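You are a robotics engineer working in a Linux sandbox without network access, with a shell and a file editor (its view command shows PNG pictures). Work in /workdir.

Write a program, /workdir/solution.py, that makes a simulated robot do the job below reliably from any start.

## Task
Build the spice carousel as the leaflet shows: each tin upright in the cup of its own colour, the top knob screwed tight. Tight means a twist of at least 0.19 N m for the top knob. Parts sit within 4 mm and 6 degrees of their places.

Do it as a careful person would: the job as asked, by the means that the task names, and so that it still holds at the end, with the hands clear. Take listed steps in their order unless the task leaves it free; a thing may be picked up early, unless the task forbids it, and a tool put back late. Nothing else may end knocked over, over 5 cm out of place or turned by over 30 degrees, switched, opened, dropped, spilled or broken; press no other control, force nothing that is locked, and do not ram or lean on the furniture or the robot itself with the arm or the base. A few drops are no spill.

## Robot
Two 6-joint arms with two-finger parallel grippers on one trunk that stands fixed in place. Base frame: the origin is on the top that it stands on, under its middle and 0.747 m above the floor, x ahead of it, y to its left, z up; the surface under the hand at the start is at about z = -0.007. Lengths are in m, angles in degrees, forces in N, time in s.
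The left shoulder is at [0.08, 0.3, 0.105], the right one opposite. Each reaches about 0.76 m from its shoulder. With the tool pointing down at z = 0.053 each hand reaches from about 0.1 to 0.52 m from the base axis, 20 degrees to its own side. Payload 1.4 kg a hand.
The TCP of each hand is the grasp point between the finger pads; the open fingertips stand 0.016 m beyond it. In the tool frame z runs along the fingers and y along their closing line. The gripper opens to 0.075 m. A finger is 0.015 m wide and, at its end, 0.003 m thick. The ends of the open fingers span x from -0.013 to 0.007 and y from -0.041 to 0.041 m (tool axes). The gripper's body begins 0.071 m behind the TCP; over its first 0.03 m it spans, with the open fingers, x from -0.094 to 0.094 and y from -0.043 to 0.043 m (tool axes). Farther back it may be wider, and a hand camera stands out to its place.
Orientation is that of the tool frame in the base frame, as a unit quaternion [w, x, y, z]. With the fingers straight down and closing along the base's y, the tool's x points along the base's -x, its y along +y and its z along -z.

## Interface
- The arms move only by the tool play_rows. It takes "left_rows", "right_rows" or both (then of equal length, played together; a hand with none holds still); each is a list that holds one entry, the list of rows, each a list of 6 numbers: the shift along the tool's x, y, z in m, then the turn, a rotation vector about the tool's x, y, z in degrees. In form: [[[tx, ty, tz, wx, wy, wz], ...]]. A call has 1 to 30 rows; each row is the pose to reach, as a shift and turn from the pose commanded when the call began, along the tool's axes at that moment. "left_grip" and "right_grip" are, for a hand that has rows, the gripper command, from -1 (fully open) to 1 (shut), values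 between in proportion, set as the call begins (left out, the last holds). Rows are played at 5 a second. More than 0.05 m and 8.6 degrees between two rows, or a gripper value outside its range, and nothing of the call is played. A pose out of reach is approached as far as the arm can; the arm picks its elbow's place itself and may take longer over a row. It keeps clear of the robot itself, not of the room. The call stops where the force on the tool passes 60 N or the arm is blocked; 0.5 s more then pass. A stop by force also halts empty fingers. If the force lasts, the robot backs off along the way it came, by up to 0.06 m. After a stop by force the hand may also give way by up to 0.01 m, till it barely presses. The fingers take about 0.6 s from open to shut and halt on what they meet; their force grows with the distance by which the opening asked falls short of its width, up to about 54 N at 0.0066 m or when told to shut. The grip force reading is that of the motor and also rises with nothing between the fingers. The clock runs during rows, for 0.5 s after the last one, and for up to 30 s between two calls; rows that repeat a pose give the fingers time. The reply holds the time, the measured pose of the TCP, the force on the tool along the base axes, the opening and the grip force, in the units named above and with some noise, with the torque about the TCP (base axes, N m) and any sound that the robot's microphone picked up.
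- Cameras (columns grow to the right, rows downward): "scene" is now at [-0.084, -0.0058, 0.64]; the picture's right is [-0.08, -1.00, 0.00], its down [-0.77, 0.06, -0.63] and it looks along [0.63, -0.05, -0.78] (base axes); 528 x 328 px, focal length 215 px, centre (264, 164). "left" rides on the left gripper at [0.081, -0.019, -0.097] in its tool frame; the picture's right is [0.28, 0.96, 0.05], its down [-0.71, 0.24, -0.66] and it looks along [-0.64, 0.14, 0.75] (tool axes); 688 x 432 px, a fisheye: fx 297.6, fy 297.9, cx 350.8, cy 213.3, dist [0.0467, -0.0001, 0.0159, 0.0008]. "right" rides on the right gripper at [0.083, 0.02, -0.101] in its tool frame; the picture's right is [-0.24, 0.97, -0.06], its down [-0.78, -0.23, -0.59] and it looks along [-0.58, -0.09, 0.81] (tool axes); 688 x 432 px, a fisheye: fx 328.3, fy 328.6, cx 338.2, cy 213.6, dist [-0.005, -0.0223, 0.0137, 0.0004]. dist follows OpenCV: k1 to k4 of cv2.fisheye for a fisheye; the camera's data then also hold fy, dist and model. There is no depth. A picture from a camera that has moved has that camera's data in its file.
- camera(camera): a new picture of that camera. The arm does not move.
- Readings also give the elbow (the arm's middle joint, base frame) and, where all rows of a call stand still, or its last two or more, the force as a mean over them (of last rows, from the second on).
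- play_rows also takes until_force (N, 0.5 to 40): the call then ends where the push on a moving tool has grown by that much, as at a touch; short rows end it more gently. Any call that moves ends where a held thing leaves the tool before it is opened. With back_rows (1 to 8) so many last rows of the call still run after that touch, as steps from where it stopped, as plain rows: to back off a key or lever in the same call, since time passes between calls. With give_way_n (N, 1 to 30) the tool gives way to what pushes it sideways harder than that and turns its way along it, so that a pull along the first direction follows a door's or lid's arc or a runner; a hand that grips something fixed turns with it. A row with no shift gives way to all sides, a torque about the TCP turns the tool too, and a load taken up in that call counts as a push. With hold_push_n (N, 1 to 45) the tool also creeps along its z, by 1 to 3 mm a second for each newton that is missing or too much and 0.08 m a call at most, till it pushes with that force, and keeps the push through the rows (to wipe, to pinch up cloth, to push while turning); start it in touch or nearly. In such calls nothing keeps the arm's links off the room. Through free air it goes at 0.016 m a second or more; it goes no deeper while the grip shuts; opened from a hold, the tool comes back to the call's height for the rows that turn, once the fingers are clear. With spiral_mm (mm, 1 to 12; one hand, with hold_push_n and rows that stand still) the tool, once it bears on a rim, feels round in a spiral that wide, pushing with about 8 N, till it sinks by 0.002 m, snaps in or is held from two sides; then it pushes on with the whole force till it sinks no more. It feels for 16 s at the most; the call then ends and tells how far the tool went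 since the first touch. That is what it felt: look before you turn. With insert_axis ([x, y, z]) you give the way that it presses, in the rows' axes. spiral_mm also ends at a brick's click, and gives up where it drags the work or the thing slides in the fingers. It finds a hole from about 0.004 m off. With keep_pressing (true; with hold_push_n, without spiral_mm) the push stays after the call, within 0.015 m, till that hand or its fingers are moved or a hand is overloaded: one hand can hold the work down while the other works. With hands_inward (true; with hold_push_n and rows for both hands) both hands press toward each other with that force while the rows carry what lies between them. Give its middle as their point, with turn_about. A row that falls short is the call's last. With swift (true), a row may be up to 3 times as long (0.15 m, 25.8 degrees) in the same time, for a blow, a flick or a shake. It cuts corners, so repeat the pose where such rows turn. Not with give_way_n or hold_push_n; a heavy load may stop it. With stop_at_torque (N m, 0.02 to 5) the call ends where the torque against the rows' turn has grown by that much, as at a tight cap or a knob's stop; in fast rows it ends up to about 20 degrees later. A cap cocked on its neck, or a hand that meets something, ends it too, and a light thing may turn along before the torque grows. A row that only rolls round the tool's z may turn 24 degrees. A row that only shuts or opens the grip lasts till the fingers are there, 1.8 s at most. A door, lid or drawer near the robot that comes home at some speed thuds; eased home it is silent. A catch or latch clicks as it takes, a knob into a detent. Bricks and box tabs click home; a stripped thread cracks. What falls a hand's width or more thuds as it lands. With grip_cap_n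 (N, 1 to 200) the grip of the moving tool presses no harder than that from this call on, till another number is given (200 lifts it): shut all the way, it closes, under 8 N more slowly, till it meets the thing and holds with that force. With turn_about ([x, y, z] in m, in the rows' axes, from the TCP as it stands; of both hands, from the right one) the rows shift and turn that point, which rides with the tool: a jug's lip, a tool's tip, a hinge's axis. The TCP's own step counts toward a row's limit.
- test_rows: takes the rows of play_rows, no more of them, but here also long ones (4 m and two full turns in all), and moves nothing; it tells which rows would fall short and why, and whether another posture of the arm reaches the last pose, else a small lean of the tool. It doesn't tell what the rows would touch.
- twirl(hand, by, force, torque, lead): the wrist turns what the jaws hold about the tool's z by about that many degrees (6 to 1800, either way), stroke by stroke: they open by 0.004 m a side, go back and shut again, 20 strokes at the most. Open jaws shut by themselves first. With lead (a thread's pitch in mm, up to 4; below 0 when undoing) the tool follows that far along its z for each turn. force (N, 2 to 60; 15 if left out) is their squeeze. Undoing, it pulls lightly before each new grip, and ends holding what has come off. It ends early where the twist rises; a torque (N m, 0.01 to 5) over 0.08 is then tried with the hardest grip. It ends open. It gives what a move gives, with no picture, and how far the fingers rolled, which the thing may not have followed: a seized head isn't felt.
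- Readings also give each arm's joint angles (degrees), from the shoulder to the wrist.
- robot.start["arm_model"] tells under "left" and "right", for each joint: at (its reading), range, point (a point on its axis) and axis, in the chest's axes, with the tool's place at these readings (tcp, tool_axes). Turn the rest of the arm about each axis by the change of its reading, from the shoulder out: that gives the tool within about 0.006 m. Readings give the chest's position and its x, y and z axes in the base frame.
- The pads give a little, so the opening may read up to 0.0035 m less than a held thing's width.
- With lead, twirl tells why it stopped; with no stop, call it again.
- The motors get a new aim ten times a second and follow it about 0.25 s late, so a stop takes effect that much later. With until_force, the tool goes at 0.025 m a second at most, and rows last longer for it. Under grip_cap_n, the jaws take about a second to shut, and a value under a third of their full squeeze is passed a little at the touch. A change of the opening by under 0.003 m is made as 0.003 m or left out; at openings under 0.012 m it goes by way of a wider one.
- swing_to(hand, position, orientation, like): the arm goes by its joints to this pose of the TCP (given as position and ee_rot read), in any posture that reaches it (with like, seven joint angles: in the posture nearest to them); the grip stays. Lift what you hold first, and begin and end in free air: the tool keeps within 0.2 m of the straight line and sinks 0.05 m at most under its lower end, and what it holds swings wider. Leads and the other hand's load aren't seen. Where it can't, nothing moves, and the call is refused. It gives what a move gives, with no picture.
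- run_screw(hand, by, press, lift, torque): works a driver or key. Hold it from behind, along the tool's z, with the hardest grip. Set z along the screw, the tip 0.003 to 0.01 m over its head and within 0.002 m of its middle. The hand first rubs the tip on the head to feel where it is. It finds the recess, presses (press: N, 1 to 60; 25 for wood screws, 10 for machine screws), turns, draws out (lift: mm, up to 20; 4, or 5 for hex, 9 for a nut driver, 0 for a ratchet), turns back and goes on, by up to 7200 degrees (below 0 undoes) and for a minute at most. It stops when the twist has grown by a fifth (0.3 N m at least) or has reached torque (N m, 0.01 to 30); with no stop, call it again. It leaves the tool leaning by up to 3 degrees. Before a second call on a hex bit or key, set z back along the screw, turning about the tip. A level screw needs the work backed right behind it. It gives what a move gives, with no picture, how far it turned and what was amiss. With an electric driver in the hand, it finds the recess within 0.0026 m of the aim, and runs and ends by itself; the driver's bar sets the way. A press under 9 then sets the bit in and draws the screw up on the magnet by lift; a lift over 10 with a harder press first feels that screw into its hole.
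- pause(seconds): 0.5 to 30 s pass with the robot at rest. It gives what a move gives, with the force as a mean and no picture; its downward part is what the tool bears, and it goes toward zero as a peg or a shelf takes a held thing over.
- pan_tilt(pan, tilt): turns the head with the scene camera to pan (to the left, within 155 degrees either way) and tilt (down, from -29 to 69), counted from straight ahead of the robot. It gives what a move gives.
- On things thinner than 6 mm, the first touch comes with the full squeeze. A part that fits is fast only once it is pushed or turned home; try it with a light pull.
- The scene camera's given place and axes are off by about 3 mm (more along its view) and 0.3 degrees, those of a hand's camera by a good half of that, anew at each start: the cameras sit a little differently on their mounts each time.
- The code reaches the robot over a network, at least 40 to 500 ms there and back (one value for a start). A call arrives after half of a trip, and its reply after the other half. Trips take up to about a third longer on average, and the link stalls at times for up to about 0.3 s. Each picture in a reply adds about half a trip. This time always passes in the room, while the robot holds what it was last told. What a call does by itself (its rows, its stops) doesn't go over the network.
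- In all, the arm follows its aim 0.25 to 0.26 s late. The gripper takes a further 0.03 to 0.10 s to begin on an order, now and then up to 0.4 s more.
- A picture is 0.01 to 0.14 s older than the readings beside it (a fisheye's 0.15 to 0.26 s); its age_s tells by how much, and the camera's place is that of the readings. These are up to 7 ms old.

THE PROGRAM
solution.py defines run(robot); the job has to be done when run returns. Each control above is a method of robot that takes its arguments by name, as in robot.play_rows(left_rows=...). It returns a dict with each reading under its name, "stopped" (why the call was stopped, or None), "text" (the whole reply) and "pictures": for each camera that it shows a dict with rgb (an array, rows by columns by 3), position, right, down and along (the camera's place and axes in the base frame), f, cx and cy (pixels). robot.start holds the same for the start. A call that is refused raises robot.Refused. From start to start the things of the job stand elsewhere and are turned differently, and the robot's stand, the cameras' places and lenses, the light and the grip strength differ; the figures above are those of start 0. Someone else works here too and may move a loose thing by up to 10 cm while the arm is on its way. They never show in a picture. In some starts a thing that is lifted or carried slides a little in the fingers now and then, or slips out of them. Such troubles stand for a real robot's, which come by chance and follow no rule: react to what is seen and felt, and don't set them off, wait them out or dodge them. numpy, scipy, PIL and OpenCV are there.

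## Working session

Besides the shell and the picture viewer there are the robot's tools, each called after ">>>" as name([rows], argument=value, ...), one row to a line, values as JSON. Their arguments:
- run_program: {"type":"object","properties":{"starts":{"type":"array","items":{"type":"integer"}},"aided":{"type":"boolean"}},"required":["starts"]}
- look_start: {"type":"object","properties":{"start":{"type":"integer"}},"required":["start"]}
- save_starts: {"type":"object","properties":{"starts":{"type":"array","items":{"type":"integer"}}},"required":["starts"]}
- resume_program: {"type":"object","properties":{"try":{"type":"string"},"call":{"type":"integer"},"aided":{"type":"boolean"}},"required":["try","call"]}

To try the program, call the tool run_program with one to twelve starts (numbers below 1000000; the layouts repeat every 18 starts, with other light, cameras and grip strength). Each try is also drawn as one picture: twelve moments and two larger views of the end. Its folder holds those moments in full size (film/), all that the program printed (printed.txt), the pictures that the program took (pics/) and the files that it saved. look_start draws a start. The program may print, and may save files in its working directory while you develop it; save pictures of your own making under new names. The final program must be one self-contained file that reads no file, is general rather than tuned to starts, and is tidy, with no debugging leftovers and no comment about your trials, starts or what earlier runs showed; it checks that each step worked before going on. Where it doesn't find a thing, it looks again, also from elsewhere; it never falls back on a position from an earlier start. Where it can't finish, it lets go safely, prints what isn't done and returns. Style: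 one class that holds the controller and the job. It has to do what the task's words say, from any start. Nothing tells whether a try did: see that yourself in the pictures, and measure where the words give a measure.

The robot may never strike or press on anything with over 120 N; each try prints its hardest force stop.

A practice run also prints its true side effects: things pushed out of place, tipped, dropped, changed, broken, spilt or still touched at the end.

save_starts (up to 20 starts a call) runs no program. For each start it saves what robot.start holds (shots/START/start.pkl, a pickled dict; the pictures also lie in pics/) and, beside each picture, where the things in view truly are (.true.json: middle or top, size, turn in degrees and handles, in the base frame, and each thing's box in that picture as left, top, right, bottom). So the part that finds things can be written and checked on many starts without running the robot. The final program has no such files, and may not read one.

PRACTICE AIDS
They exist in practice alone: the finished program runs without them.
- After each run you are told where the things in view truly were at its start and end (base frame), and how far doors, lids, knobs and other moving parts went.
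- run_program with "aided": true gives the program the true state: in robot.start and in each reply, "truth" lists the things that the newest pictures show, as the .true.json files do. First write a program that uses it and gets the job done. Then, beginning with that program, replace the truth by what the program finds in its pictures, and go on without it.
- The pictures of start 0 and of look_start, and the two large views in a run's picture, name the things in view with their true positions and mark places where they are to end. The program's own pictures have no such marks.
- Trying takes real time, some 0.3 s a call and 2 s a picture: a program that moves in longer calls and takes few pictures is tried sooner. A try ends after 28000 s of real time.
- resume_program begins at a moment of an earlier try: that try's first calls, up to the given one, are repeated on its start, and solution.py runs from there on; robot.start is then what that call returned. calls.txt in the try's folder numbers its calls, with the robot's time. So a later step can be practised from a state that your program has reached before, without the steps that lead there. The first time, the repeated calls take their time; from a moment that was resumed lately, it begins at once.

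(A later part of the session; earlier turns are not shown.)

View /workdir/pics/a.png

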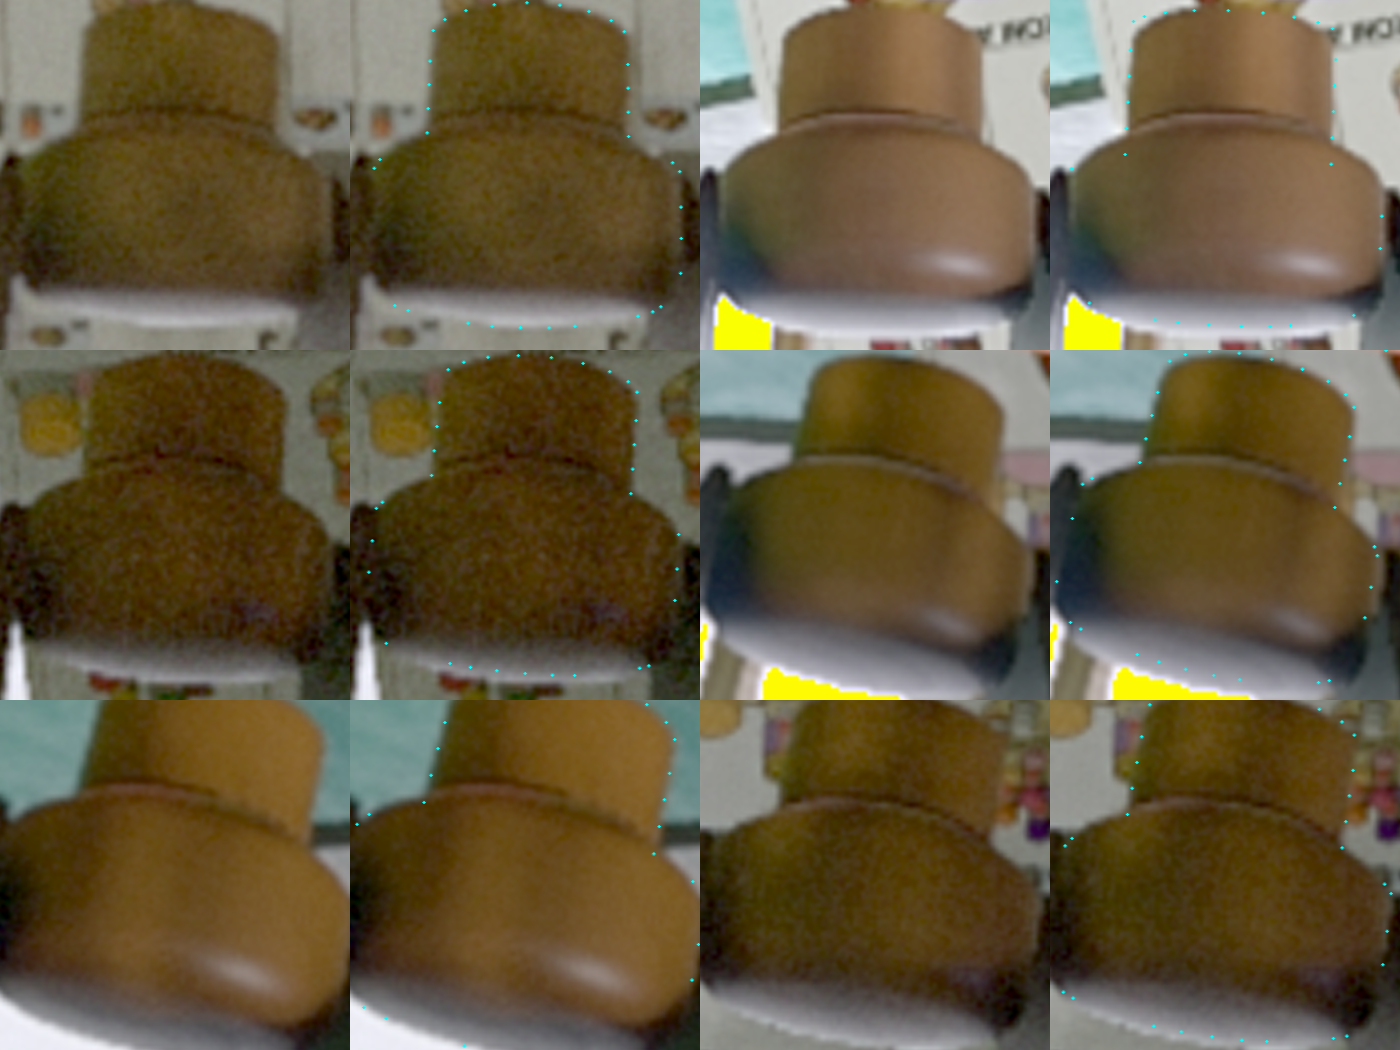

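```bash
cd /workdir && ls && wc -l solution.py && cat src/[a-w]_*.py | diff - solution.py && echo same && diff solution.py runs/053_start174/solution.py && echo same_as_053
```

```text
__pycache__
dev
lay.py
mk.sh
o.sh
o2.sh
o3.sh
pics
runs
shots
solution.py
src
start0
1927 solution.py
same
same_as_053
```

```bash
cd /workdir && cat src/g_hand.py
```

```text
    # ------------------------------------------------------------ taking and placing

    def width_of(self, part):
        return self.size * (SHAPES[part.kind].height if part.by_ends else GRIPS[part.kind][1] * MM)

    def grip_point(self, part):
        height = SHAPES[part.kind].height / 2 if part.by_ends else GRIPS[part.kind][0] * MM / self.size
        return self.place_of(part, height)

    def seat_of(self, part):
        """What carries a part in the carousel, where its foot belongs, and how far over that it enters."""
        if part.kind == "tin":
            holder = next(self.parts[name] for name in CUPS if part.name in CUPS[name][0])
            place, depth = cup_places(holder.name)[part.name] * MM, CUP_HEIGHT * MM
        else:
            height = STACK[part.name] * MM
            holder, place, depth = self.base, (0, 0, height), SHAPES["base"].height - height
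        return SimpleNamespace(holder=holder, point=(self.scaled(holder) @ [*place, 1])[:3], depth=depth * self.size)

    def seat_aim(self, arm, part, grip):
        seat = self.seat_of(part)
        heights = np.linspace(max(seat.depth - 0.05, 0), max(seat.depth + 0.025, 0.04), 3)
        return self.best_aim(arm, part, [grip], seat.point, heights)

    def plan_pick(self, part, arms, pitches, point=None, onward=False, solids=None):
        """The best hand and aim to take a part, or None. With onward, the grip must also suit its seat."""
        best, best_worth = None, 0
        height = GRIPS[part.kind][0] * MM
        point = self.grip_point(part) - [0, 0, height] if point is None else point
        for arm in arms:
            for rank, pitch in enumerate(pitches):
                grip = np.array([0, 0, height, 0, pitch * DEG, 0])
                aim, ease = self.best_aim(arm, part, [grip], point, (0, 0.03, self.HOVER), solids)
                if onward and ease > self.enough:
                    ease = min(ease, self.seat_aim(arm, part, grip)[1])
                worth = ease - 0.03 * rank - 0.05 * arm.parked + self.whim()
                if ease > self.enough and worth > best_worth:
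                    best, best_worth = (arm, aim), worth
        return best

    def spot(self, view, part, deviations, about=np.eye(4)):
        """Tells whether a picture shows a part where it should be, give or take these deviations."""
        return self.seen(view, part) or self.refit(view, part, deviations, about)

    def spot_seat(self, view, part):
        """Follows a part's seat if the base has slid or the turntable has spun. Tells whether it is still there."""
        holder = self.seat_of(part).holder
        missing = holder in view.missing
        shown = [other for other in [holder] + self.load_of(holder) if other.name in view.match and other is not part]
        unseen = [other for other in shown if not self.seen(view, other)]
        if holder not in unseen and len(unseen) <= 0.4 * len(shown):
            return True
        if self.refit(view, holder, spread(5 * (holder is self.base), 0, 0, 12)):
            return True
        return self.refit(view, self.base, spread(10, 0, 0, 8)) or not missing

    def spot_seated(self, view, part):
        """Tells whether a picture shows a part anywhere on the post, or in or on its cup."""
        self.spot_seat(view, part)
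        if part.kind != "tin":
            return self.spot(view, part, spread(1, 8, 2, 8)) or self.refit(view, part, spread(0, 60, 1, 8))
        # An empty cup looks a little like a tin that sits askew.
        return self.spot(view, part, spread(5, 8, 7, 0)) and (self.sits_right(part) or view.match[part.name] > 0.58)

    def leave_in_seat(self, part):
        """Notes that a part is no longer held, and has sunk into its seat or stuck on the way."""
        seat, pose = self.seat_of(part), self.frame_of(part)
        aside, high = norm(pose[:2, 3] - seat.point[:2]) / MM, abs(pose[2, 3] - seat.point[2]) / MM
        self.attach(part, seat.holder, shift(seat.point) @ turn(2, np.arctan2(pose[1, 0], pose[0, 0])),
                    spread(2 if part.kind == "tin" else 0.5, 2 + high, 2, 4))
        self.doubt(self.base, spread(0.5 + 0.7 * aside, 0, 0, 0))
        self.doubt(seat.holder, spread(0, 0, 0, aside))

    def check_hold(self, arm):
        for part in self.load_of(arm):
            if arm.opening < self.width_of(part) - 0.011:
                if part is self.due() and norm(self.place_of(part)[:2] - self.seat_of(part).point[:2]) < 0.012:
                    self.leave_in_seat(part)
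                else:
                    self.forget(part)
                self.set_jaws(arm, self.width_of(part) + 0.01)
                raise RuntimeError("the %s is not in the hand" % part.name)

    def grip_aim(self, part, aim):
        """The aim, turned like this one, that has a part between the pads."""
        yaw = aim[3] + self.lying(part) * wrap(4 * (self.heading(part) - aim[3])) / 4
        return np.r_[self.grip_point(part), yaw, aim[4:]]

    def grasp(self, arm, part, aim):
        """Comes down the last bit on a part and takes hold of it."""
        self.creep(arm, self.grip_aim(part, aim), (0.014, 0), 1.2 * MM)
        if norm(self.lag(arm)) > 6 * MM:
            raise RuntimeError("the hand can't get to the %s" % part.name)
        pose = self.frame_of(part)
        self.set_jaws(arm, 0, GRIPS[part.kind][2])
        self.attach(part, arm, pose, spread(1, 0, 0.5 + min(norm(pose[:2, 2]) / DEG, 6), 1))
        self.doubt(part, 1.5 * self.SLIP, inv(part.pose) @ PAD)
        part.tries = self.unreached = 0
        self.check_hold(arm)

    def pick(self, arm, part, aim):
        self.set_jaws(arm, self.width_of(part) + self.SLACK)
        self.travel(arm, raised(aim, self.HOVER))
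        seen = False
        for far in (True, False):
            view = self.look(arm)
            plain = part.name in view.match if far else part in view.missing
            faint = seen and view.match.get(part.name, 0) > 0.75 * self.MATCH and not self.vacated(view, part)
            if plain and not self.spot(view, part, spread(8, 0, 0, 4)) and not faint:
                self.forget(part)
                raise RuntimeError("the %s is not where it was" % part.name)
            if far:
                seen = self.seen(view, part)
                self.creep(arm, self.grip_aim(part, aim), [0.035], 5 * MM)
        self.grasp(arm, part, aim)
        if not self.on_post(part):
            self.slide(arm, raised(arm.aim, self.HOVER), 0.4)

    def watch(self, arm, part):
        """Measures how a part now lies in the hand, and all else in sight."""
        self.check_hold(arm)
        self.doubt(part, self.SLIP, inv(part.pose) @ PAD)
        view = self.look(arm)
        if not self.spot(view, part, 5 * self.SLIP, inv(part.pose) @ PAD):
            raise RuntimeError("the %s can't be seen in the hand" % part.name)
        return view

    @staticmethod
    def aim_for(arm, part, point):
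        """The aim, at the present yaw, that sets the held part upright on a point."""
        return holding(aim_of(inv(part.pose)), point, arm.aim[3])

    def height_over_seat(self, part):
        return self.place_of(part)[2] - self.seat_of(part).point[2]

    def feel_in(self, arm, part, depth):
        """Lowers the held part lightly, and sways ever wider where it stops. Tells whether it went this far in."""
        height = self.seat_of(part).depth - depth
        self.slide(arm, raised(arm.aim, height - self.height_over_seat(part) + self.lag(arm)[2] - 5 * MM), 0.12)
        for sway in (2.5, 4, 5.5):
            if self.height_over_seat(part) > height:
                self.wiggle(arm, part, 0, sway * MM)
        return self.height_over_seat(part) <= height

    def on_thread(self, arm, knob):
        """Whether a new picture shows the held knob straight on the post's tip, and not just tipped by it."""
        self.spot_seat(self.watch(arm, knob), knob)
        pose, seat = self.frame_of(knob), self.seat_of(knob)
        return (norm(pose[:2, 2]) < 8 * DEG and norm(pose[:2, 3] - seat.point[:2]) < 4 * MM
                and self.height_over_seat(knob) < seat.depth - 1.5 * MM)

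    def enter(self, arm, part):
        """Starts the held part into its cup or onto the post. Where it stops short, tries round about."""
        offsets = np.vstack([np.zeros(3), ring(6)[[0, 3, 1, 4, 2, 5]], 2 * ring(10)[[0, 5, 1, 6, 9, 4, 2, 7, 8, 3]]])
        for attempt, offset in enumerate(offsets * 2.5 * MM):
            if not self.spot_seat(self.watch(arm, part), part):
                raise RuntimeError("the seat of the %s is not where it was" % part.name)
            seat = self.seat_of(part)
            mouth = seat.point + [0, 0, seat.depth] + turn(2, arm.aim[3])[:3, :3] @ offset
            self.creep(arm, self.aim_for(arm, part, mouth), (0.016, 0.009, 0.004)[min(attempt, 1):], 0.6 * MM)
            if part.name == "knob":
                if self.feel_in(arm, part, 2.2 * MM) and self.on_thread(arm, part):
                    return
            elif self.feel_in(arm, part, 4.5 * MM):
                if part.name in STACK:
                    self.feel_in(arm, part, (THREAD + 3) * MM * self.size)
                return
            self.slide(arm, raised(arm.aim, 0.026), 0.3)
        raise RuntimeError("the %s does not go in" % part.name)

    def wiggle(self, arm, part, sink, sway):
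        """Twists the held part to and fro about its axis, while it sinks and sways to all sides in a star."""
        phase = np.linspace(0, 2 * np.pi, 49)
        axis = self.place_of(part)
        star = turn(2, phase / 2 + self.random.uniform(0, 2 * np.pi))[:, :3, 0] * np.sin(3 * phase)[:, None]
        points = axis + sway * star - np.outer(np.minimum(phase / 4, 1), [0, 0, sink])
        aims = holding(arm.aim - np.r_[axis, 0, 0, 0], points, arm.aim[3] + 18 * DEG * np.sin(2 * phase))
        gaps, leeway = self.room(arm, aims, arm.opening, self.obstacles(part))
        aims = aims[(gaps >= min(gaps[-1] - 0.002, 0.003)) & (leeway >= min(leeway[-1], 0))]
        gaps = self.own_room(arm, self.commands_for(arm, aims, arm.push), arm.opening)
        self.follow(arm, aims[gaps >= min(np.percentile(gaps, 60), 0.002)])

    def press_on(self, arm, part, left, gain, stalls):
        """One step of lowering: gives way to the side, and sinks plainly or, under a push, with a wiggle."""
        side = np.array(self.reply[arm.name + "_ft_force"][:2])
        arm.aim = arm.aim + np.r_[side / (norm(side) + 0.1) * np.clip(norm(side) - 3, 0, 1.5) * MM, 0, 0, 0, 0]
        stand = arm.aim, arm.trim, arm.push
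        try:
            if arm.push:
                sink = np.clip(min(gain, left), 0, 0.012) + 3 * MM - self.lag(arm)[2]
                self.wiggle(arm, part, sink, np.clip(stalls - 1, 0, 3) * 2 * MM)
            else:
                self.slide(arm, raised(arm.aim, -min(left + 2 * MM, 0.009, 0.012 - self.lag(arm)[2])), 0.25)
        except RuntimeError:
            self.check_hold(arm)
            arm.aim, arm.trim, arm.push = stand

    def lower(self, arm, part, height):
        """Lowers the held part to this height over its seat. Where it catches or sits tight, twists and pushes."""
        stalls = gain = 0
        left = self.height_over_seat(part) - height
        for _ in range(70):
            pressing_home = arm.push and not height and gain > MM
            if stalls > 8 or left < (-3 if pressing_home else 2.5 + 0.15 * min(stalls, 2) * arm.push) * MM:
                break
            self.press_on(arm, part, left, gain, stalls)
            gain = left - (self.height_over_seat(part) + self.FLEX * arm.push - height)
            stalls = stalls + 1 if gain < MM else 0
            if gain < min(0.007 if arm.push else 0.005, left - 2.5 * MM):
                arm.push = min(arm.push + 3, 6 if part.kind == "tin" else 21)
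            elif gain > 0.014:
                arm.push = max(arm.push - 3, 0)
            left -= gain
        if arm.push:
            arm.push, rebound = 0, self.FLEX * arm.push
            self.slide(arm, raised(arm.aim, self.lag(arm)[2] + rebound - 2 * MM))
        return stalls <= 8

    def lean_back(self, arm, part):
        """Leans the hand round a part on the post so that it can pass the post's top. Gives how low it can go."""
        heights = np.r_[np.arange(self.height_over_seat(part), 0.005, -0.004), 0]
        aims = np.vstack([arm.aim] + [np.r_[arm.aim[:3], arm.aim[3] + yaw * DEG, pitch * DEG, arm.aim[5]]
                                      for yaw in range(-90, 91, 10) for pitch in (50, 53, 55, 56, 58)])
        gaps, leeway = self.room(arm, raised(aims, heights[:, None] - heights[0]).reshape(-1, 6),
                                 self.width_of(part) + self.SLACK, self.obstacles(part))
        gaps = np.minimum.accumulate(np.minimum(gaps, 0.06 * leeway).reshape(len(heights), -1))
        free = (gaps > 0.003).sum(0)
        twisted = raised(aims, heights[::6, None, None] - heights[0]) + np.outer([-18, 18], np.eye(6)[3])[:, None] * DEG
        spare = self.own_room(arm, self.commands_for(arm, twisted.reshape(-1, 6), 12), arm.opening)
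        spare = np.clip(spare, -0.03, 0.005).reshape(-1, len(aims)).mean(0)
        best = np.argmax(free + 200 * (np.clip(gaps[-1], 0.003, 0.007) + spare) - 3 * norm(aims - arm.aim, axis=1))
        if best:
            pose, before = self.frame_of(part), self.tool(arm) @ PAD
            self.set_jaws(arm, 0, 12)
            self.slide(arm, aims[best] + [0, 0, 0, 0, 2 * DEG, 0], 0.5)
            self.slide(arm, aims[best], 0.5)
            self.set_jaws(arm, 0, GRIPS[part.kind][2])
            pose = shift([0, 0, (self.tool(arm) @ PAD - before)[2, 3]]) @ pose @ turn(2, aims[best, 3] - aims[0, 3])
            self.attach(part, arm, pose, spread(1, 1, 1, 2))
        return heights[min(free[best], len(heights) - 1)]

    def let_go(self, arm, part):
        """Opens the hand, draws back a little and looks."""
        self.set_jaws(arm, self.width_of(part) + 0.01)
        self.slide(arm, raised(arm.aim, 0.032), 0.3)
        return self.look(arm)

    def on_post(self, part):
        """Whether a part is so far down the post, or the knob on its thread, that it may not come off freely."""
        seat = self.seat_of(part)
        offset = self.place_of(part) - seat.point - [0, 0, seat.depth]
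        depth = (2.5 if part.name == "knob" else 16) * MM
        return part.name in STACK and norm(offset[:2]) < 0.012 and offset[2] < -depth

    def sits_right(self, part):
        pose = self.frame_of(part)
        return norm(pose[:3, 3] - self.seat_of(part).point) < 3.3 * MM and norm(pose[:2, 2]) < 5 * DEG

    def bring_home(self, arm, part):
        """Takes the held part down into its seat, lets go and sees whether it sits right."""
        if part.name == "knob":
            return self.screw(arm, part)
        seat = self.seat_of(part)
        height = max(seat.depth - 0.05, 0)
        if not self.lower(arm, part, height) and not self.on_post(part):
            self.wiggle(arm, part, -0.018, 0)
            self.slide(arm, raised(arm.aim, 0.025), 0.3)
            raise RuntimeError("the %s catches on its way down" % part.name)
        upper = arm.aim
        for again in range(3):
            if again:
                self.grasp(arm, part, arm.aim)
            self.lower(arm, part, self.lean_back(arm, part) if height and not again else 0)
            self.leave_in_seat(part)
            seen = self.spot_seated(self.let_go(arm, part), part)
            part.done = seen and self.sits_right(part)
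            if part.done or not seen or part.kind == "tin":
                break
        if arm.aim[2] < upper[2]:
            self.slide(arm, raised(arm.aim, upper[2] - arm.aim[2]), 0.6)
        self.slide(arm, raised(upper, max(seat.point[2] + seat.depth + 0.032, arm.aim[2] + 0.008) - upper[2]), 0.6)

    def insert(self, arm, part, aim):
        self.travel(arm, raised(aim, self.seat_of(part).depth + 0.025))
        self.enter(arm, part)
        self.bring_home(arm, part)

    def choose_spot(self, arm, part, grips):
        """A free spot and aim that suit these grips; at best one from which the part can go on to its seat."""
        tried, choice = [], None
        for spot in self.free_spots(part):
            if len(tried) < 110 and norm(spot - arm.shoulder[:3, 3]) < 0.62 and all(
                    norm(spot - other) > 0.035 for other in tried):
                tried.append(spot)
                aim, ease = self.best_aim(arm, part, grips, spot, (0, 0.03, self.HOVER))
                if ease > self.enough:
                    if self.plan_pick(part, self.arms_for(part), GRIPS[part.kind][3], spot, onward=self.due() is part):
                        return spot, aim
                    choice = choice or (spot, aim)
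        return choice

    def lay_down(self, arm, part, pitches):
        """Lays the held part on its side with the first of these pitches, where the next one can take it again."""
        height = SHAPES[part.kind].radius * self.size
        choice = self.choose_spot(arm, part, [np.array([0, 0, height, 0, pitch, 0]) for pitch in pitches])
        if choice is None or abs(pitches[0]) > 56 * DEG or part.kind not in TALL:
            raise RuntimeError("there is no place to set the %s down" % part.name)
        self.travel(arm, raised(choice[1], self.HOVER))
        self.creep(arm, choice[1], (0.03, 0.006), 3 * MM)
        self.slide(arm, raised(arm.aim, -0.009), 0.15)
        self.forget(part)
        self.let_go(arm, part)
        self.slide(arm, raised(arm.aim, 0.04))
        self.find(self.look(arm))

    def set_down(self, arm, part):
        """Stands the held part on a free spot, or lays it there if the grip does not allow that."""
        if part.by_ends:
            return self.lay_down(arm, part, [10 * DEG])
        grip = aim_of(inv(part.pose))
        choice = self.choose_spot(arm, part, [grip])
        if choice is None:
            way = np.sign(grip[4])
            return self.lay_down(arm, part, [grip[4] - way * 90 * DEG, (3 - 45 * way) * DEG])
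        spot, aim = choice
        self.travel(arm, raised(aim, self.HOVER))
        self.watch(arm, part)
        self.creep(arm, self.aim_for(arm, part, spot), (0.03, 0.006), 3 * MM)
        self.slide(arm, raised(arm.aim, -0.009), 0.15)
        self.attach(part, None, shift(spot) @ turn(2, np.arctan2(*self.frame_of(part)[1::-1, 0])), spread(2, 0, 0, 3))
        if not self.spot(self.let_go(arm, part), part, spread(6, 0, 0, 8)):
            self.forget(part)
        self.slide(arm, raised(arm.aim, 0.04))

    # ------------------------------------------------------------ the knob

    def strokes(self, arm, pitch):
        """The least and the greatest yaw between which a hand can turn the knob."""
        knob = self.parts["knob"]
        point = self.seat_of(knob).point
        yaws = np.arctan2(*(point - arm.shoulder[:3, 3])[1::-1]) + np.arange(-65, 66, 5) * DEG
        aims = holding(np.array([0, 0, GRIPS["knob"][0] * MM, 0, pitch, 0]), point, yaws)
        runs, _ = ndimage.label(self.ease(arm, aims, (0, 0.018), self.width_of(knob) + self.SLACK,
                                          self.obstacles(knob)) > self.enough)
        if not runs.any():
            return 0, 0
        return yaws[runs == np.bincount(runs)[1:].argmax() + 1][[0, -1]]

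    def twist(self, arm, step):
        """Turns a hand clockwise by a small step (degrees). Gives the twist that is then read."""
        self.slide(arm, arm.aim - [0, 0, 0, step * DEG, 0, 0])
        return self.reply[arm.name + "_torque"][2]

    @property
    def tight(self):
        """Whether the knob has borne twice the twist asked for, or that twist in many of the noisy readings."""
        return max(self.twists) > 2 * self.TIGHT or sum(twist > self.TIGHT for twist in self.twists) > 20

    def tighten(self, arm, knob, last):
        """Turns on by small steps until the knob is tight, runs free or the stroke ends. Tells if it ran free.

        Steps with open jaws first show the joints' own friction. A push keeps the base from turning along.
        """
        self.set_jaws(arm, self.width_of(knob) + 0.008)
        friction = np.mean([self.twist(arm, 1) for _ in range(8)][2:])
        self.set_jaws(arm, 0)
        steps, arm.push = 0, 6
        try:
            while wrap(arm.aim[3] - last) > 0 and not self.tight:
                self.twists.append(self.twist(arm, 0.6 if self.twists[-1] > 0.15 else 1.2) - friction)
                steps += 1
                if steps > 25 and np.mean(self.twists[-8:]) < 0.001 * steps:
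                    return True
        finally:
            arm.push = 0
            self.slide(arm, arm.aim)
        return False

    def screw(self, arm, knob):
        """Screws the held knob down stroke by stroke, and tightens it."""
        pitch = np.clip(arm.aim[4], 32 * DEG, 46 * DEG)
        last, first = self.strokes(arm, pitch)
        free, self.twists = True, [0]
        for _ in range(60):
            end = np.r_[arm.aim[:2], arm.aim[2] - 0.002, last, arm.aim[4:]]
            free = free and self.slide(arm, end, 1, stop_at_torque=0.12)
            if not free and wrap(arm.aim[3] - last) > min(25 * DEG, (first - last) / 2):
                free = self.tighten(arm, knob, last)
            self.set_jaws(arm, self.width_of(knob) + 0.011)
            if knob.holder is arm:
                self.attach(knob, self.base, shift(self.seat_of(knob).point + [0, 0, self.height_over_seat(knob)]),
                            spread(0.4, 2, 0.5, 0))
            if not self.tight:
                self.slide(arm, np.r_[self.place_of(knob, GRIPS["knob"][0] * MM), first, pitch, 0], 1)
            self.doubt(knob, spread(0, 0.7, 0, 0))
            self.doubt(self.base, spread(0.3, 0, 0, 0.5))
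            view = self.look(arm)
            if view.match.get(knob.name, 0) < self.MATCH / 2 and not self.refit(view, knob, spread(3, 4, 5, 0)):
                raise RuntimeError("the knob can't be seen on the post")
            if self.tight:
                return self.slide(arm, raised(np.r_[arm.aim[:3], (first + last) / 2, 46 * DEG, 0], 0.035))
            self.creep(arm, np.r_[self.place_of(knob, GRIPS["knob"][0] * MM), first, pitch, 0], [0], 1.2 * MM)
            self.set_jaws(arm, 0, 18)
        raise RuntimeError("the knob does not get tight")
```

```bash
cd /workdir && cat src/a_head.py src/a_shapes.py src/b_init.py
```

```text
"""Builds the spice carousel.

One Kalman filter holds the places of all parts, their common size and the errors of arms and
cameras. Every picture updates it by fitting the parts' outlines. All poses are 4 x 4 matrices in
the robot's base axes with z = 0 on the table. An "aim" is a pose of a hand, given as
(x, y, z, yaw, pitch, bank) of the point between its pads; pitch leans the fingers outward.
"""
import re
from types import SimpleNamespace

import cv2
import numpy as np
from numpy.linalg import inv, norm
from scipy import ndimage
from scipy.linalg import block_diag
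from scipy.optimize import linear_sum_assignment
from scipy.spatial.transform import Rotation

MM = 0.001
DEG = np.pi / 180


def shift(offset):
    offset = np.asarray(offset, float)
    pose = np.tile(np.eye(4), offset.shape[:-1] + (1, 1))
    pose[..., :3, 3] = offset
    return pose


def turn(axis, angle):
    pose = np.tile(np.eye(4), np.shape(angle) + (1, 1))
    i, j = (axis + 1) % 3, (axis + 2) % 3
    pose[..., i, i] = pose[..., j, j] = np.cos(angle)
    pose[..., j, i] = np.sin(angle)
    pose[..., i, j] = -np.sin(angle)
    return pose


def nudge(step):
    """The pose of a shift and a rotation vector."""
    pose = shift(step[..., :3])
    pose[..., :3, :3] = Rotation.from_rotvec(step[..., 3:]).as_matrix()
    return pose


def step_of(pose):
    return np.concatenate([pose[..., :3, 3], Rotation.from_matrix(pose[..., :3, :3]).as_rotvec()], -1)


def moved(pose, points):
    return points @ np.swapaxes(pose[..., :3, :3], -1, -2) + pose[..., None, :3, 3]


def adjoint(pose):
    """Takes a small step in the axes of a pose to the same step in the outer axes."""
    axes = pose[:3, :3]
    return np.block([[axes, np.cross(pose[:3, 3], axes.T).T], [np.zeros((3, 3)), axes]])


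def wrap(angle):
    return (angle + np.pi) % (2 * np.pi) - np.pi


def ring(count):
    angle = np.arange(count) * 2 * np.pi / count
    return np.c_[np.cos(angle), np.sin(angle), np.zeros(count)]


def grid(*axes):
    return np.stack(np.meshgrid(*axes, indexing="ij"), -1).reshape(-1, len(axes))


def rounded(corners):
    """A path through five corners, which it cuts a little."""
    path = np.stack([np.interp(np.arange(-2, 51) / 12, range(5), column) for column in corners.T], 1)
    return ndimage.uniform_filter1d(path, 5, axis=0, mode="nearest")


def spread(across, along, tilt, spin):
    """Standard deviations of a pose, from mm and degrees."""
    return np.array([across * MM, across * MM, along * MM, tilt * DEG, tilt * DEG, spin * DEG])


def raised(aim, height):
    """An aim so much higher. Fingers that lean inward straighten on the way, which the wrist needs."""
    aim = aim + np.multiply.outer(height, [0, 0, 1, 0, 0, 0])
    aim[..., 4] *= np.exp(-4.0 * (aim[..., 4] < 0) * height)
    return aim


# ---------------------------------------------------------------- the robot

SHOULDER = np.array([0.06, 0.3, 0.105])
LINKS = [((0, 0, 0), 2), ((0.02, 0, 0), 1), ((0, 0, 0.264), 1), ((0.245, 0, 0.06), 1),
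         ((0.074, 0, 0), 2), ((0, 0, 0), 0)]
TOOL = turn(1, 90 * DEG) @ shift([0.044, 0, 0.1663])
PAD = shift([0, 0, 0.008])
FULL_OPENING = 0.075
STIFFNESS = np.array([80, 80, 80, 10, 10, 10])  # of the joints, in N m per radian


def chain(angles):
    """Poses of the six joints and of the tool, from the shoulder."""
    poses = [np.eye(4)]
    for k, (offset, axis) in enumerate(LINKS):
        poses.append(poses[-1] @ shift(offset) @ turn(axis, angles[..., k]))
    return poses[1:] + [poses[-1] @ TOOL]


def joint_angles(tool):
    """Inverse of chain; NaN where the pose is out of reach."""
    wrist = tool @ inv(TOOL)
    x, y, z = np.moveaxis(wrist[..., :3, 3], -1, 0)
    swing = np.arctan2(y, x)
    axes = turn(2, -swing) @ wrist
    dip = np.arctan2(-axes[..., 2, 0], axes[..., 0, 0])
    out, up = np.hypot(x, y) - 0.02 - 0.074 * np.cos(dip), z + 0.074 * np.sin(dip)
    span, upper, fore = np.hypot(out, up), 0.264, np.hypot(0.245, 0.06)
    with np.errstate(invalid="ignore"):
        lean = np.arctan2(out, up) - np.arccos((upper ** 2 + span ** 2 - fore ** 2) / (2 * upper * span))
    elbow = np.arctan2(0.06, 0.245) - np.arctan2(up - upper * np.cos(lean), out - upper * np.sin(lean)) - lean
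    return np.stack([swing, lean, elbow, dip - lean - elbow, np.arcsin(np.clip(axes[..., 1, 0], -1, 1)),
                     np.arctan2(-axes[..., 1, 2], axes[..., 1, 1])], -1)


def tool_pose(aim):
    return (shift(aim[..., :3]) @ turn(2, aim[..., 3]) @ turn(0, aim[..., 5])
            @ turn(1, np.pi - aim[..., 4]) @ inv(PAD))


def aim_of(tool):
    closing = tool[:3, 1]
    yaw, bank = np.arctan2(-closing[0], closing[1]), np.arcsin(closing[2])
    ahead = (turn(0, -bank) @ turn(2, -yaw) @ tool)[:3, 2]
    return np.r_[(tool @ PAD)[:3, 3], yaw, np.arctan2(ahead[0], -ahead[2]), bank]


def holding(grip, point, yaw):
    """The aims with these yaws that hold a part upright on a point. A grip is an aim in the part's frame."""
    aims = np.tile(grip, np.shape(yaw) + (1,))
    aims[..., :3], aims[..., 3] = point + turn(2, yaw - grip[3])[..., :3, :3] @ grip[:3], yaw
    return aims


def hand_balls(opening, camera):
    """Balls (x, y, z, radius) that fill fingers, gripper body and camera, in the tool frame."""
    balls = []
    for z in (14.5, 10, 5, -1, -8, -16, -25, -35, -46, -59):
        radius = min(1.5 + 0.16 * (14.5 - z), 12)
        far = np.interp(z, (-55, -40, 16), (-94, -55, -6))
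        for x in np.linspace(far + radius, 7 - radius, 5):
            balls += [(x, side * (opening / 2 / MM + radius), z, radius) for side in (-1, 1)]
    balls += [(x, y, -87, 17) for x in (-78, -56, -34, -12) for y in (-28, 0, 28)]
    balls += [(-88, y, -77, 8) for y in range(-24, 25, 12)]
    balls += [(-44, 0, z, 35) for z in (-120, -150, -180)]
    x, y, z = camera / MM
    balls += [(x * share, y * share, -121, 9) for share in (0, 0.2, 0.4, 0.6, 0.8)]
    return np.array(balls + [(x + 9, y, z - 11, 21)]) * MM


FINGER_BALLS = slice(100)
UPPER_ARM = np.array([(0, 0, z, radius) for z, radius in (
    (0, 47), (60, 42), (90, 36), (120, 36), (160, 36), (200, 36), (264, 56))]) * MM
FOREARM = np.array([(0.04, 0, 0.04, 0.055)] + [(x, 0, 0.06, 0.04) for x in np.linspace(0.08, 0.245, 5)])
WRIST = np.array([(0.005, 0, 0, 0.052), (0.074, 0, 0.01, 0.04), (0.03, 0, 0.05, 0.04), (0.074, 0, 0.07, 0.045)])
MAST = np.array([(-0.27 * z, 0, z, 0.04) for z in np.arange(0, 0.6, 0.04)])
# What the robot keeps its hands off: the mast, and the plates under the shoulders.
BODY = np.vstack([MAST[:10], (0, 0, 0, 0.06)] + [(0.06, y, 0.025, 0.047) for y in (-0.372, -0.228, 0.228, 0.372)])
# Foot of the mast, shoulders and their plates as upright cylinders (x, y, radius, height).
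STAND = [(0, 0, 0.055, 0.1)] + [
    (0.06, side * y, radius, height) for side in (-1, 1)
    for y, radius, height in ((0.23, 0.05, 0.025), (0.3, 0.044, 0.11), (0.37, 0.05, 0.025))]

# ---------------------------------------------------------------- the parts

# Colours of the parts, in a white-balanced picture where the table has the brightness GROUND.
GROUND = 90
COLOURS = {
    "paprika": (178, 63, 47), "turmeric": (226, 189, 51), "oregano": (66, 127, 59), "cinnamon": (118, 79, 47),
    "poppy": (57, 98, 177), "garlic": (229, 227, 225), "cumin": (223, 125, 46), "sumac": (105, 75, 156),
    "pepper": (38, 40, 35), "ginger": (226, 140, 173), "base": (27, 30, 29), "ball race": (133, 134, 128),
    "large turntable": (145, 110, 45), "small turntable": (145, 110, 45), "spacer": (95, 72, 49),
    "collar": (173, 149, 64), "knob": (80, 57, 33)}
# Each turntable's cups, anticlockwise from above, and the radius they stand on.
CUPS = {"large turntable": (("paprika", "turmeric", "oregano", "cinnamon", "poppy", "garlic"), 75),
        "small turntable": (("cumin", "sumac", "pepper", "ginger"), 51)}
DISC, CUP_HEIGHT = 6, 11.7
THREAD = 12  # length of the post's thin tip, which ends in a ledge
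TINS = CUPS["large turntable"][0] + CUPS["small turntable"][0]


def cup_places(turntable):
    names, radius = CUPS[turntable]
    return dict(zip(names, ring(len(names)) * radius + [0, 0, DISC]))


def turntable_solids(name, radius, height):
    return [((0, 0), [(radius, 0), (radius, DISC)]), ((0, 0), [(14, DISC), (14, height), (5.3, height)])] + [
        (place[:2], [(25.55, DISC), (25.55, DISC + CUP_HEIGHT)]) for place in cup_places(name).values()]


# Each kind of part as turned solids: (axis, profile of (radius, height)), in mm at the nominal size.
SOLIDS = {
    "base": [((0, 0), [(74.7, 0), (74.7, 12), (68, 13), (30, 17)]), ((0, 0), [(4.9, 18), (4.9, 192.5)]),
             ((0, 0), [(3.6, 192.5), (3.6, 204.5)])],
    "ball race": [((0, 0), [(23.8, 0), (23.8, 11.8), (5.2, 11.8)])],
    "large turntable": turntable_solids("large turntable", 103.8, 36),
    "spacer": [((0, 0), [(14.8, 0), (14.8, 55.6), (5.2, 55.6)])],
    "small turntable": turntable_solids("small turntable", 79.8, 56),
    "collar": [((0, 0), [(11.85, 0), (11.85, 11.7), (5.3, 11.7)])],
    "knob": [((0, 0), [(11.8, 0), (11.8, 18)]),
             ((0, 0), [(10, 11.2), (17.8, 17), (17.8, 28), (15.6, 31.8), (9, 33.3)])],
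    "tin": [((0, 0), [(21.7, 0), (21.7, 33.6), (21.7, 54.5)])]}
TALL = "tin", "spacer", "knob"  # the kinds that can lie on their side
# The parts that go on the post, and how high their feet come to lie (mm).
STACK = {"ball race": 18, "large turntable": 30, "spacer": 66, "small turntable": 122, "collar": 178, "knob": 192.5}
# The leaflet's order. Tins go in by opposite pairs, which keeps their turntable level.
ORDER = ("ball race", "large turntable", "paprika", "cinnamon", "turmeric", "poppy", "oregano", "garlic",
         "spacer", "small turntable", "cumin", "pepper", "sumac", "ginger", "collar", "knob")
# How each kind is held: height of the pads and width there (mm), squeeze (N), pitches to place it with (degrees).
GRIPS = {
    "ball race": (13, 48, 50, (44, 38, 32)), "large turntable": (25, 28, 50, (46, 40, 34)),
    "spacer": (46, 30, 45, (46, 52, 42)), "small turntable": (42, 28, 50, (42, 48, 37)),
    "collar": (12.5, 24, 40, (34, 40, 29)), "knob": (25, 35, 50, (38, 44, 33)),
    "tin": (43, 43.4, 25, (12, 0, 22, 30, 38, 46))}


def edge_model(solids):
    """Points on all rims (place, tangent, normals of both faces) and on all flanks of these solids."""
    rims, flanks = [], []
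    for axis, profile in solids:
        profile = np.array(profile, float)
        faces = np.diff(np.vstack([(0, profile[0, 1]), profile, (0, profile[-1, 1])]), axis=0)
        normals = faces[:, ::-1] * [1, -1] / norm(faces, axis=1)[:, None]
        for k, (radius, z) in enumerate(profile):
            bend = normals[k] @ normals[k + 1]
            for out in ring(int(np.clip(1.7 * radius, 16, 64))):
                rims.append([*(out * radius + [*axis, z]) * MM, -out[1], out[0], 0, not 0.3 < bend < 0.9999,
                             *out[:2] * normals[k, 0], normals[k, 1], *out[:2] * normals[k + 1, 0], normals[k + 1, 1]])
            if k and profile[k - 1, 0] == radius:
                heights = np.linspace(profile[k - 1, 1], z, min(int(faces[k, 1] / 3), 30) + 1)[1:-1]
                flanks += [(*axis, height, side * radius) for height in heights for side in (-1, 1)]
    return np.array(rims), np.array(flanks) * MM


def cylinders(solids, inner):
    """The cylinders (x, y, radius, foot, top) inside or around these solids."""
    result = []
    for axis, profile in solids:
        widest = max(radius for radius, _ in profile)
        heights = [z for radius, z in profile if radius == widest or not inner]
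        result.append((*axis, widest, min(heights), max(heights)))
    return np.array(result) * MM


def shape_of(solids):
    rims, flanks = edge_model(solids)
    hull = cylinders(solids, False)
    shell = np.vstack([ring(int(r / 0.002) + 3) * r + [x, y, z] for x, y, radius, foot, top in hull
                       for r in np.arange(radius, 0, -0.018) for z in (foot, top)])
    return SimpleNamespace(rims=rims, flanks=flanks, core=cylinders(solids, True), hull=hull, shell=shell,
                           radius=hull[:, 2].max(), height=hull[:, 4].max())


SHAPES = {kind: shape_of(solids) for kind, solids in SOLIDS.items()}
ROUND_SHAPES = {kind: shape_of(solids[:2]) for kind, solids in SOLIDS.items()}


def stances(shape, size):
    """The poses in which a part can rest on the origin: upright, upside down, or lying any way round."""
    middle = shift([0, 0, -shape.height * size / 2])
    lying = shift([0, 0, shape.radius * size]) @ turn(2, np.arange(0, 360, 12) * DEG) @ turn(1, 90 * DEG) @ middle
    return [np.eye(4), inv(middle) @ turn(1, np.pi) @ middle, *lying]


def colour_patch(shape, eye, upright):
    """Points of a part that show its colour to an eye: on its top, or else high on its flank."""
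    top = shape.core[shape.core[:, 2].argmax(), 4]
    if upright:
        return ring(12) * 0.68 * shape.radius + [0, 0, top]
    return moved(turn(2, np.arctan2(eye[1], eye[0])), ring(12)[:, ::-1] * 0.12 * top + [shape.radius, 0, 0.82 * top])


def behind(eye, points, solids, slack):
    """Which points these cylinders, grown by the slack, hide from the eye."""
    ray = (points - eye)[:, None]
    start = eye[:2] - solids[:, :2]
    a, b = (ray[..., :2] ** 2).sum(-1) + 1e-12, (ray[..., :2] * start).sum(-1)
    half = np.sqrt(np.maximum(b ** 2 - a * ((start ** 2).sum(-1) - (solids[:, 2] + slack) ** 2), 0))
    ends = [(z - eye[2]) / (ray[..., 2] + 1e-12) for z in (solids[:, 3] - slack, solids[:, 4] + slack)]
    enter = np.maximum(np.maximum((-b - half) / a, np.minimum(*ends)), 0)
    leave = np.minimum(np.minimum((-b + half) / a, np.maximum(*ends)), 1)
    return (enter < leave).any(1)


def outline(shape, eye):
    """Points and tangents of the edges that a part shows to an eye, in the part's own frame."""
    rims, flanks = shape.rims, shape.flanks
    sight = eye - rims[:, :3]
    sight /= norm(sight, axis=1)[:, None]
    lower, upper = (sight * rims[:, 7:10]).sum(1), (sight * rims[:, 10:13]).sum(1)
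    rims = rims[(lower * upper < 0) | (rims[:, 6] > 0) & (lower > 0.15) & (upper > 0.15)]
    sight = eye[:2] - flanks[:, :2]
    radius = abs(flanks[:, 3])
    angle = (np.arctan2(sight[:, 1], sight[:, 0])
             + np.sign(flanks[:, 3]) * np.arccos(np.minimum(radius / norm(sight, axis=1), 1)))
    sides = flanks[:, :3] + radius[:, None] * np.c_[np.cos(angle), np.sin(angle), 0 * angle]
    sides = sides[norm(sight, axis=1) > radius + 0.15 * abs(eye[2])]
    points = np.vstack([rims[:, :3], sides])
    tangents = np.vstack([rims[:, 3:6], np.tile([0, 0, 1], (len(sides), 1))])
    seen = ~behind(eye, points, shape.core, -0.5 * MM)
    return points[seen], tangents[seen]


# ---------------------------------------------------------------- pictures


def camera_pose(picture):
    pose = shift(picture["position"])
    pose[:3, :3] = Rotation.from_matrix(np.c_[picture["right"], picture["down"], picture["along"]]).as_matrix()
    return pose


def pixels(view, points):
    picture = view.picture
    local = (points - view.pose[:3, 3]) @ view.pose[:3, :3]
    if "dist" in picture:
        off = np.hypot(local[..., 0], local[..., 1]) + 1e-12
        angle = np.arctan2(off, local[..., 2])
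        scale = angle * np.polyval([*picture["dist"][::-1], 1], np.minimum(angle ** 2, 2)) / off
    else:
        scale = 1 / np.maximum(local[..., 2], 1e-3)
    focal = picture["f"], picture.get("fy", picture["f"])
    return local[..., :2] * scale[..., None] * focal + (picture["cx"] - 0.5, picture["cy"] - 0.5)


def pixels_and_normals(view, points, tangents):
    at = pixels(view, points)
    along = pixels(view, points + 0.1 * MM * tangents) - at
    return at, along[..., ::-1] * [1, -1] / (norm(along, axis=-1, keepdims=True) + 1e-12)


def sample(image, at):
    """Values of an image at these pixels, zero outside."""
    flat = at.reshape(-1, 2).astype(np.float32)
    rows = np.pad(flat, ((0, 512 - len(flat) % 512), (0, 0))).reshape(-1, 512, 2)
    values = cv2.remap(image, rows, None, cv2.INTER_LINEAR)
    return values.reshape((-1,) + image.shape[2:])[:len(flat)].reshape(at.shape[:-1] + image.shape[2:])


def grain_of(rgb):
    """The direction of the edge at each pixel, as a doubled angle, of length 0 (none) to 1 (clear)."""
    image = cv2.GaussianBlur(np.log(rgb + 30), (0, 0), 0.7)
    dx, dy = cv2.Scharr(image, -1, 1, 0) / 32, cv2.Scharr(image, -1, 0, 1) / 32
    strength = (dx ** 2 + dy ** 2).sum(2)
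    floor = min(5 * np.median(strength), 0.05 ** 2) + 0.015 ** 2
    return np.dstack([(dx ** 2 - dy ** 2).sum(2), 2 * (dx * dy).sum(2)]) / (strength + floor)[..., None]


def agreement(grain, at, normals):
    """1 where the picture has an edge with this normal, about 0 in clutter or on plain ground."""
    found = sample(grain, at)
    nx, ny = normals[..., 0], normals[..., 1]
    return found[..., 0] * (nx ** 2 - ny ** 2) + found[..., 1] * 2 * nx * ny


def nearest_edges(view, at, normals, reach):
    """How far along each normal the picture's edge lies, and how much it can be trusted."""
    offsets = np.arange(-reach - 1.5, reach + 1.6, 0.5)
    line = at[:, None] + offsets[:, None] * normals[:, None]
    aside = normals[:, None, ::-1] * [1, -1]
    values = sum(sample(view.rgb, line + k * aside) for k in (-1, 0, 1)) / 3
    contrast, offsets = norm(values[:, 4:] - values[:, :-4], axis=2), offsets[3:-3]
    before, middle, after = contrast[:, :-2], contrast[:, 1:-1], contrast[:, 2:]
    peaks = middle * (middle >= before) * (middle > after)
    best = np.arange(len(at)), (np.sqrt(peaks) * np.exp(-(offsets / reach) ** 2)).argmax(1)
    bulge = np.maximum(2 * middle[best] - before[best] - after[best], 1e-6)
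    offset = offsets[best[1]] + np.clip(0.25 * (after[best] - before[best]) / bulge, -0.25, 0.25)
    trust = np.maximum(agreement(view.grain, at + offset[:, None] * normals, normals), 0) ** 2
    return offset, trust * peaks[best] / (peaks[best] + 15)


def tint(rgb, ground):
    """Two coordinates of hue and saturation, and the brightness against the table's."""
    rgb = np.asarray(rgb) + 6.0
    red, green, blue = np.moveaxis(rgb / rgb.sum(-1, keepdims=True), -1, 0)
    return np.stack([red - green, (red + green - 2 * blue) / 3 ** 0.5, np.log(rgb.mean(-1) / (ground + 6))], -1)


def greys(colours):
    """The sum of the colours that are nearly grey, which has the cast of light and camera."""
    hues, cast = tint(colours, GROUND)[:, :2], np.zeros(2)
    for _ in range(5):
        weights = np.exp(-(norm(hues - cast, axis=1) / 0.06) ** 2)
        cast = weights @ hues / (weights.sum() + 1)
    return weights @ colours


def colour_misfit(view, rgb, name):
    """How many standard deviations these colours lie from the colour of a part."""
    wanted = tint(COLOURS[name], GROUND)
    error = (tint(rgb, view.ground.mean()) - wanted) @ turn(2, np.arctan2(wanted[1], wanted[0]))[:3, :3]
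    scatter = norm(wanted[:2]) * np.array([0.28, 0.06]) + 0.02 + 2 / np.mean(COLOURS[name])
    return norm(error / [*scatter, 0.3], axis=-1)


class CarouselBuilder:
    SIZE, LIFT = 0, 1  # in the state: the parts' common size; the height of the base frame over the table
    PLAY = spread(0.5, 0.5, 0.15, 0.2)  # what the model of an arm's errors leaves over
    SLIP = np.array([MM, 0.3 * MM, MM, 0.6 * DEG, 2.5 * DEG, 0.6 * DEG])  # how a part shifts between the pads
    EDGE_NOISE = 0.35  # pixels
    FEWEST = 24  # edge points that a fit needs
    SURPRISE = 45  # chi-square beyond which a fit is not believed
    MATCH = 0.42  # edge agreement from which a part counts as seen
    FOUND = 0.36  # edge agreement, less colour misfit, from which a lost part counts as found
    FLEX = 0.5 * MM  # how far each newton of push bends a hand up beyond its readings
    SLACK = 0.014  # how much wider than a part the jaws open
    HOVER = 0.07  # height over its grip from which a hand comes down on a part
    TIGHT = 0.19  # N m
    PITCHES = GRIPS["tin"][3] + (-10, -20, -30, -38, -43, 54)  # with which a part can be taken at all
    YAWS = np.arange(-180, 180, 10) * DEG
    MAP = np.arange(-0.14, 0.9, 0.01), np.arange(-0.85, 1.0, 0.01)  # cells that cover the reach of the arms

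    def __init__(self, robot):
        self.robot = robot
        self.random = np.random.default_rng(0)
        self.setbacks, self.searches, self.unreached, self.twists = 0, 0, 0, [0]
        self.state, self.cov = np.zeros(0), np.zeros((0, 0))
        self.add_states([0.045, 0.005])
        self.state[:] = 1, 0.005
        self.head = SimpleNamespace(name="scene", white=np.full(3, 1e3), lens=self.add_states(spread(3, 5, 0.3, 0.3)),
                                    play=self.add_states(self.PLAY))
        self.arms = self.left, self.right = self.new_arm("left", 1), self.new_arm("right", -1)
        self.parts = {name: SimpleNamespace(name=name, kind="tin" if name in TINS else name, pose=None, holder=None,
                                            done=False, sure=False, by_ends=False, tries=0, missed=[], refuted=[],
                                            index=self.add_states(np.zeros(6)))
                      for name in COLOURS}
        self.base = self.parts["base"]
        self.votes = np.zeros([len(axis) for axis in self.MAP])
        self.table, self.front = self.votes == 0, np.full(len(self.MAP[1]), 9.0)
        self.read(robot.start)
        for arm in self.arms:
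            arm.mount = inv(arm.shoulder @ chain(arm.angles)[6]) @ camera_pose(robot.start["pictures"][arm.name])
            arm.looked = arm.angles

    def add_states(self, deviations):
        index = slice(len(self.state), len(self.state) + len(deviations))
        self.state = np.pad(self.state, (0, len(deviations)))
        self.cov = np.pad(self.cov, (0, len(deviations)))
        self.cov[index, index] = np.diag(np.square(deviations))
        return index

    def new_arm(self, name, side):
        errors = [[1, 1, 1.2, 1.5, 1.5, 2.5], [0.3, 0.4, 0.5, 0.7, 0.8, 0.5], [0, 0.05, 0.08, 0.3, 0, 0]]
        return SimpleNamespace(
            name=name, side=side, aligned=False, parked=False, post_seen_at=np.zeros(3), barred=[],
            shoulder=shift(SHOULDER * [1, side, 1]), white=np.full(3, 1e3),
            limits=np.array([[-145, -88, -66, -88, -88, -118], [145, 118, 85, 88, 88, 118]]) * DEG,
            root=self.add_states(spread(3, 3, 0.9, 0)), errors=self.add_states(np.ravel(errors) * DEG),
            lens=self.add_states(spread(1.5, 2, 0.2, 0.2)), play=self.add_states(self.PLAY))
```

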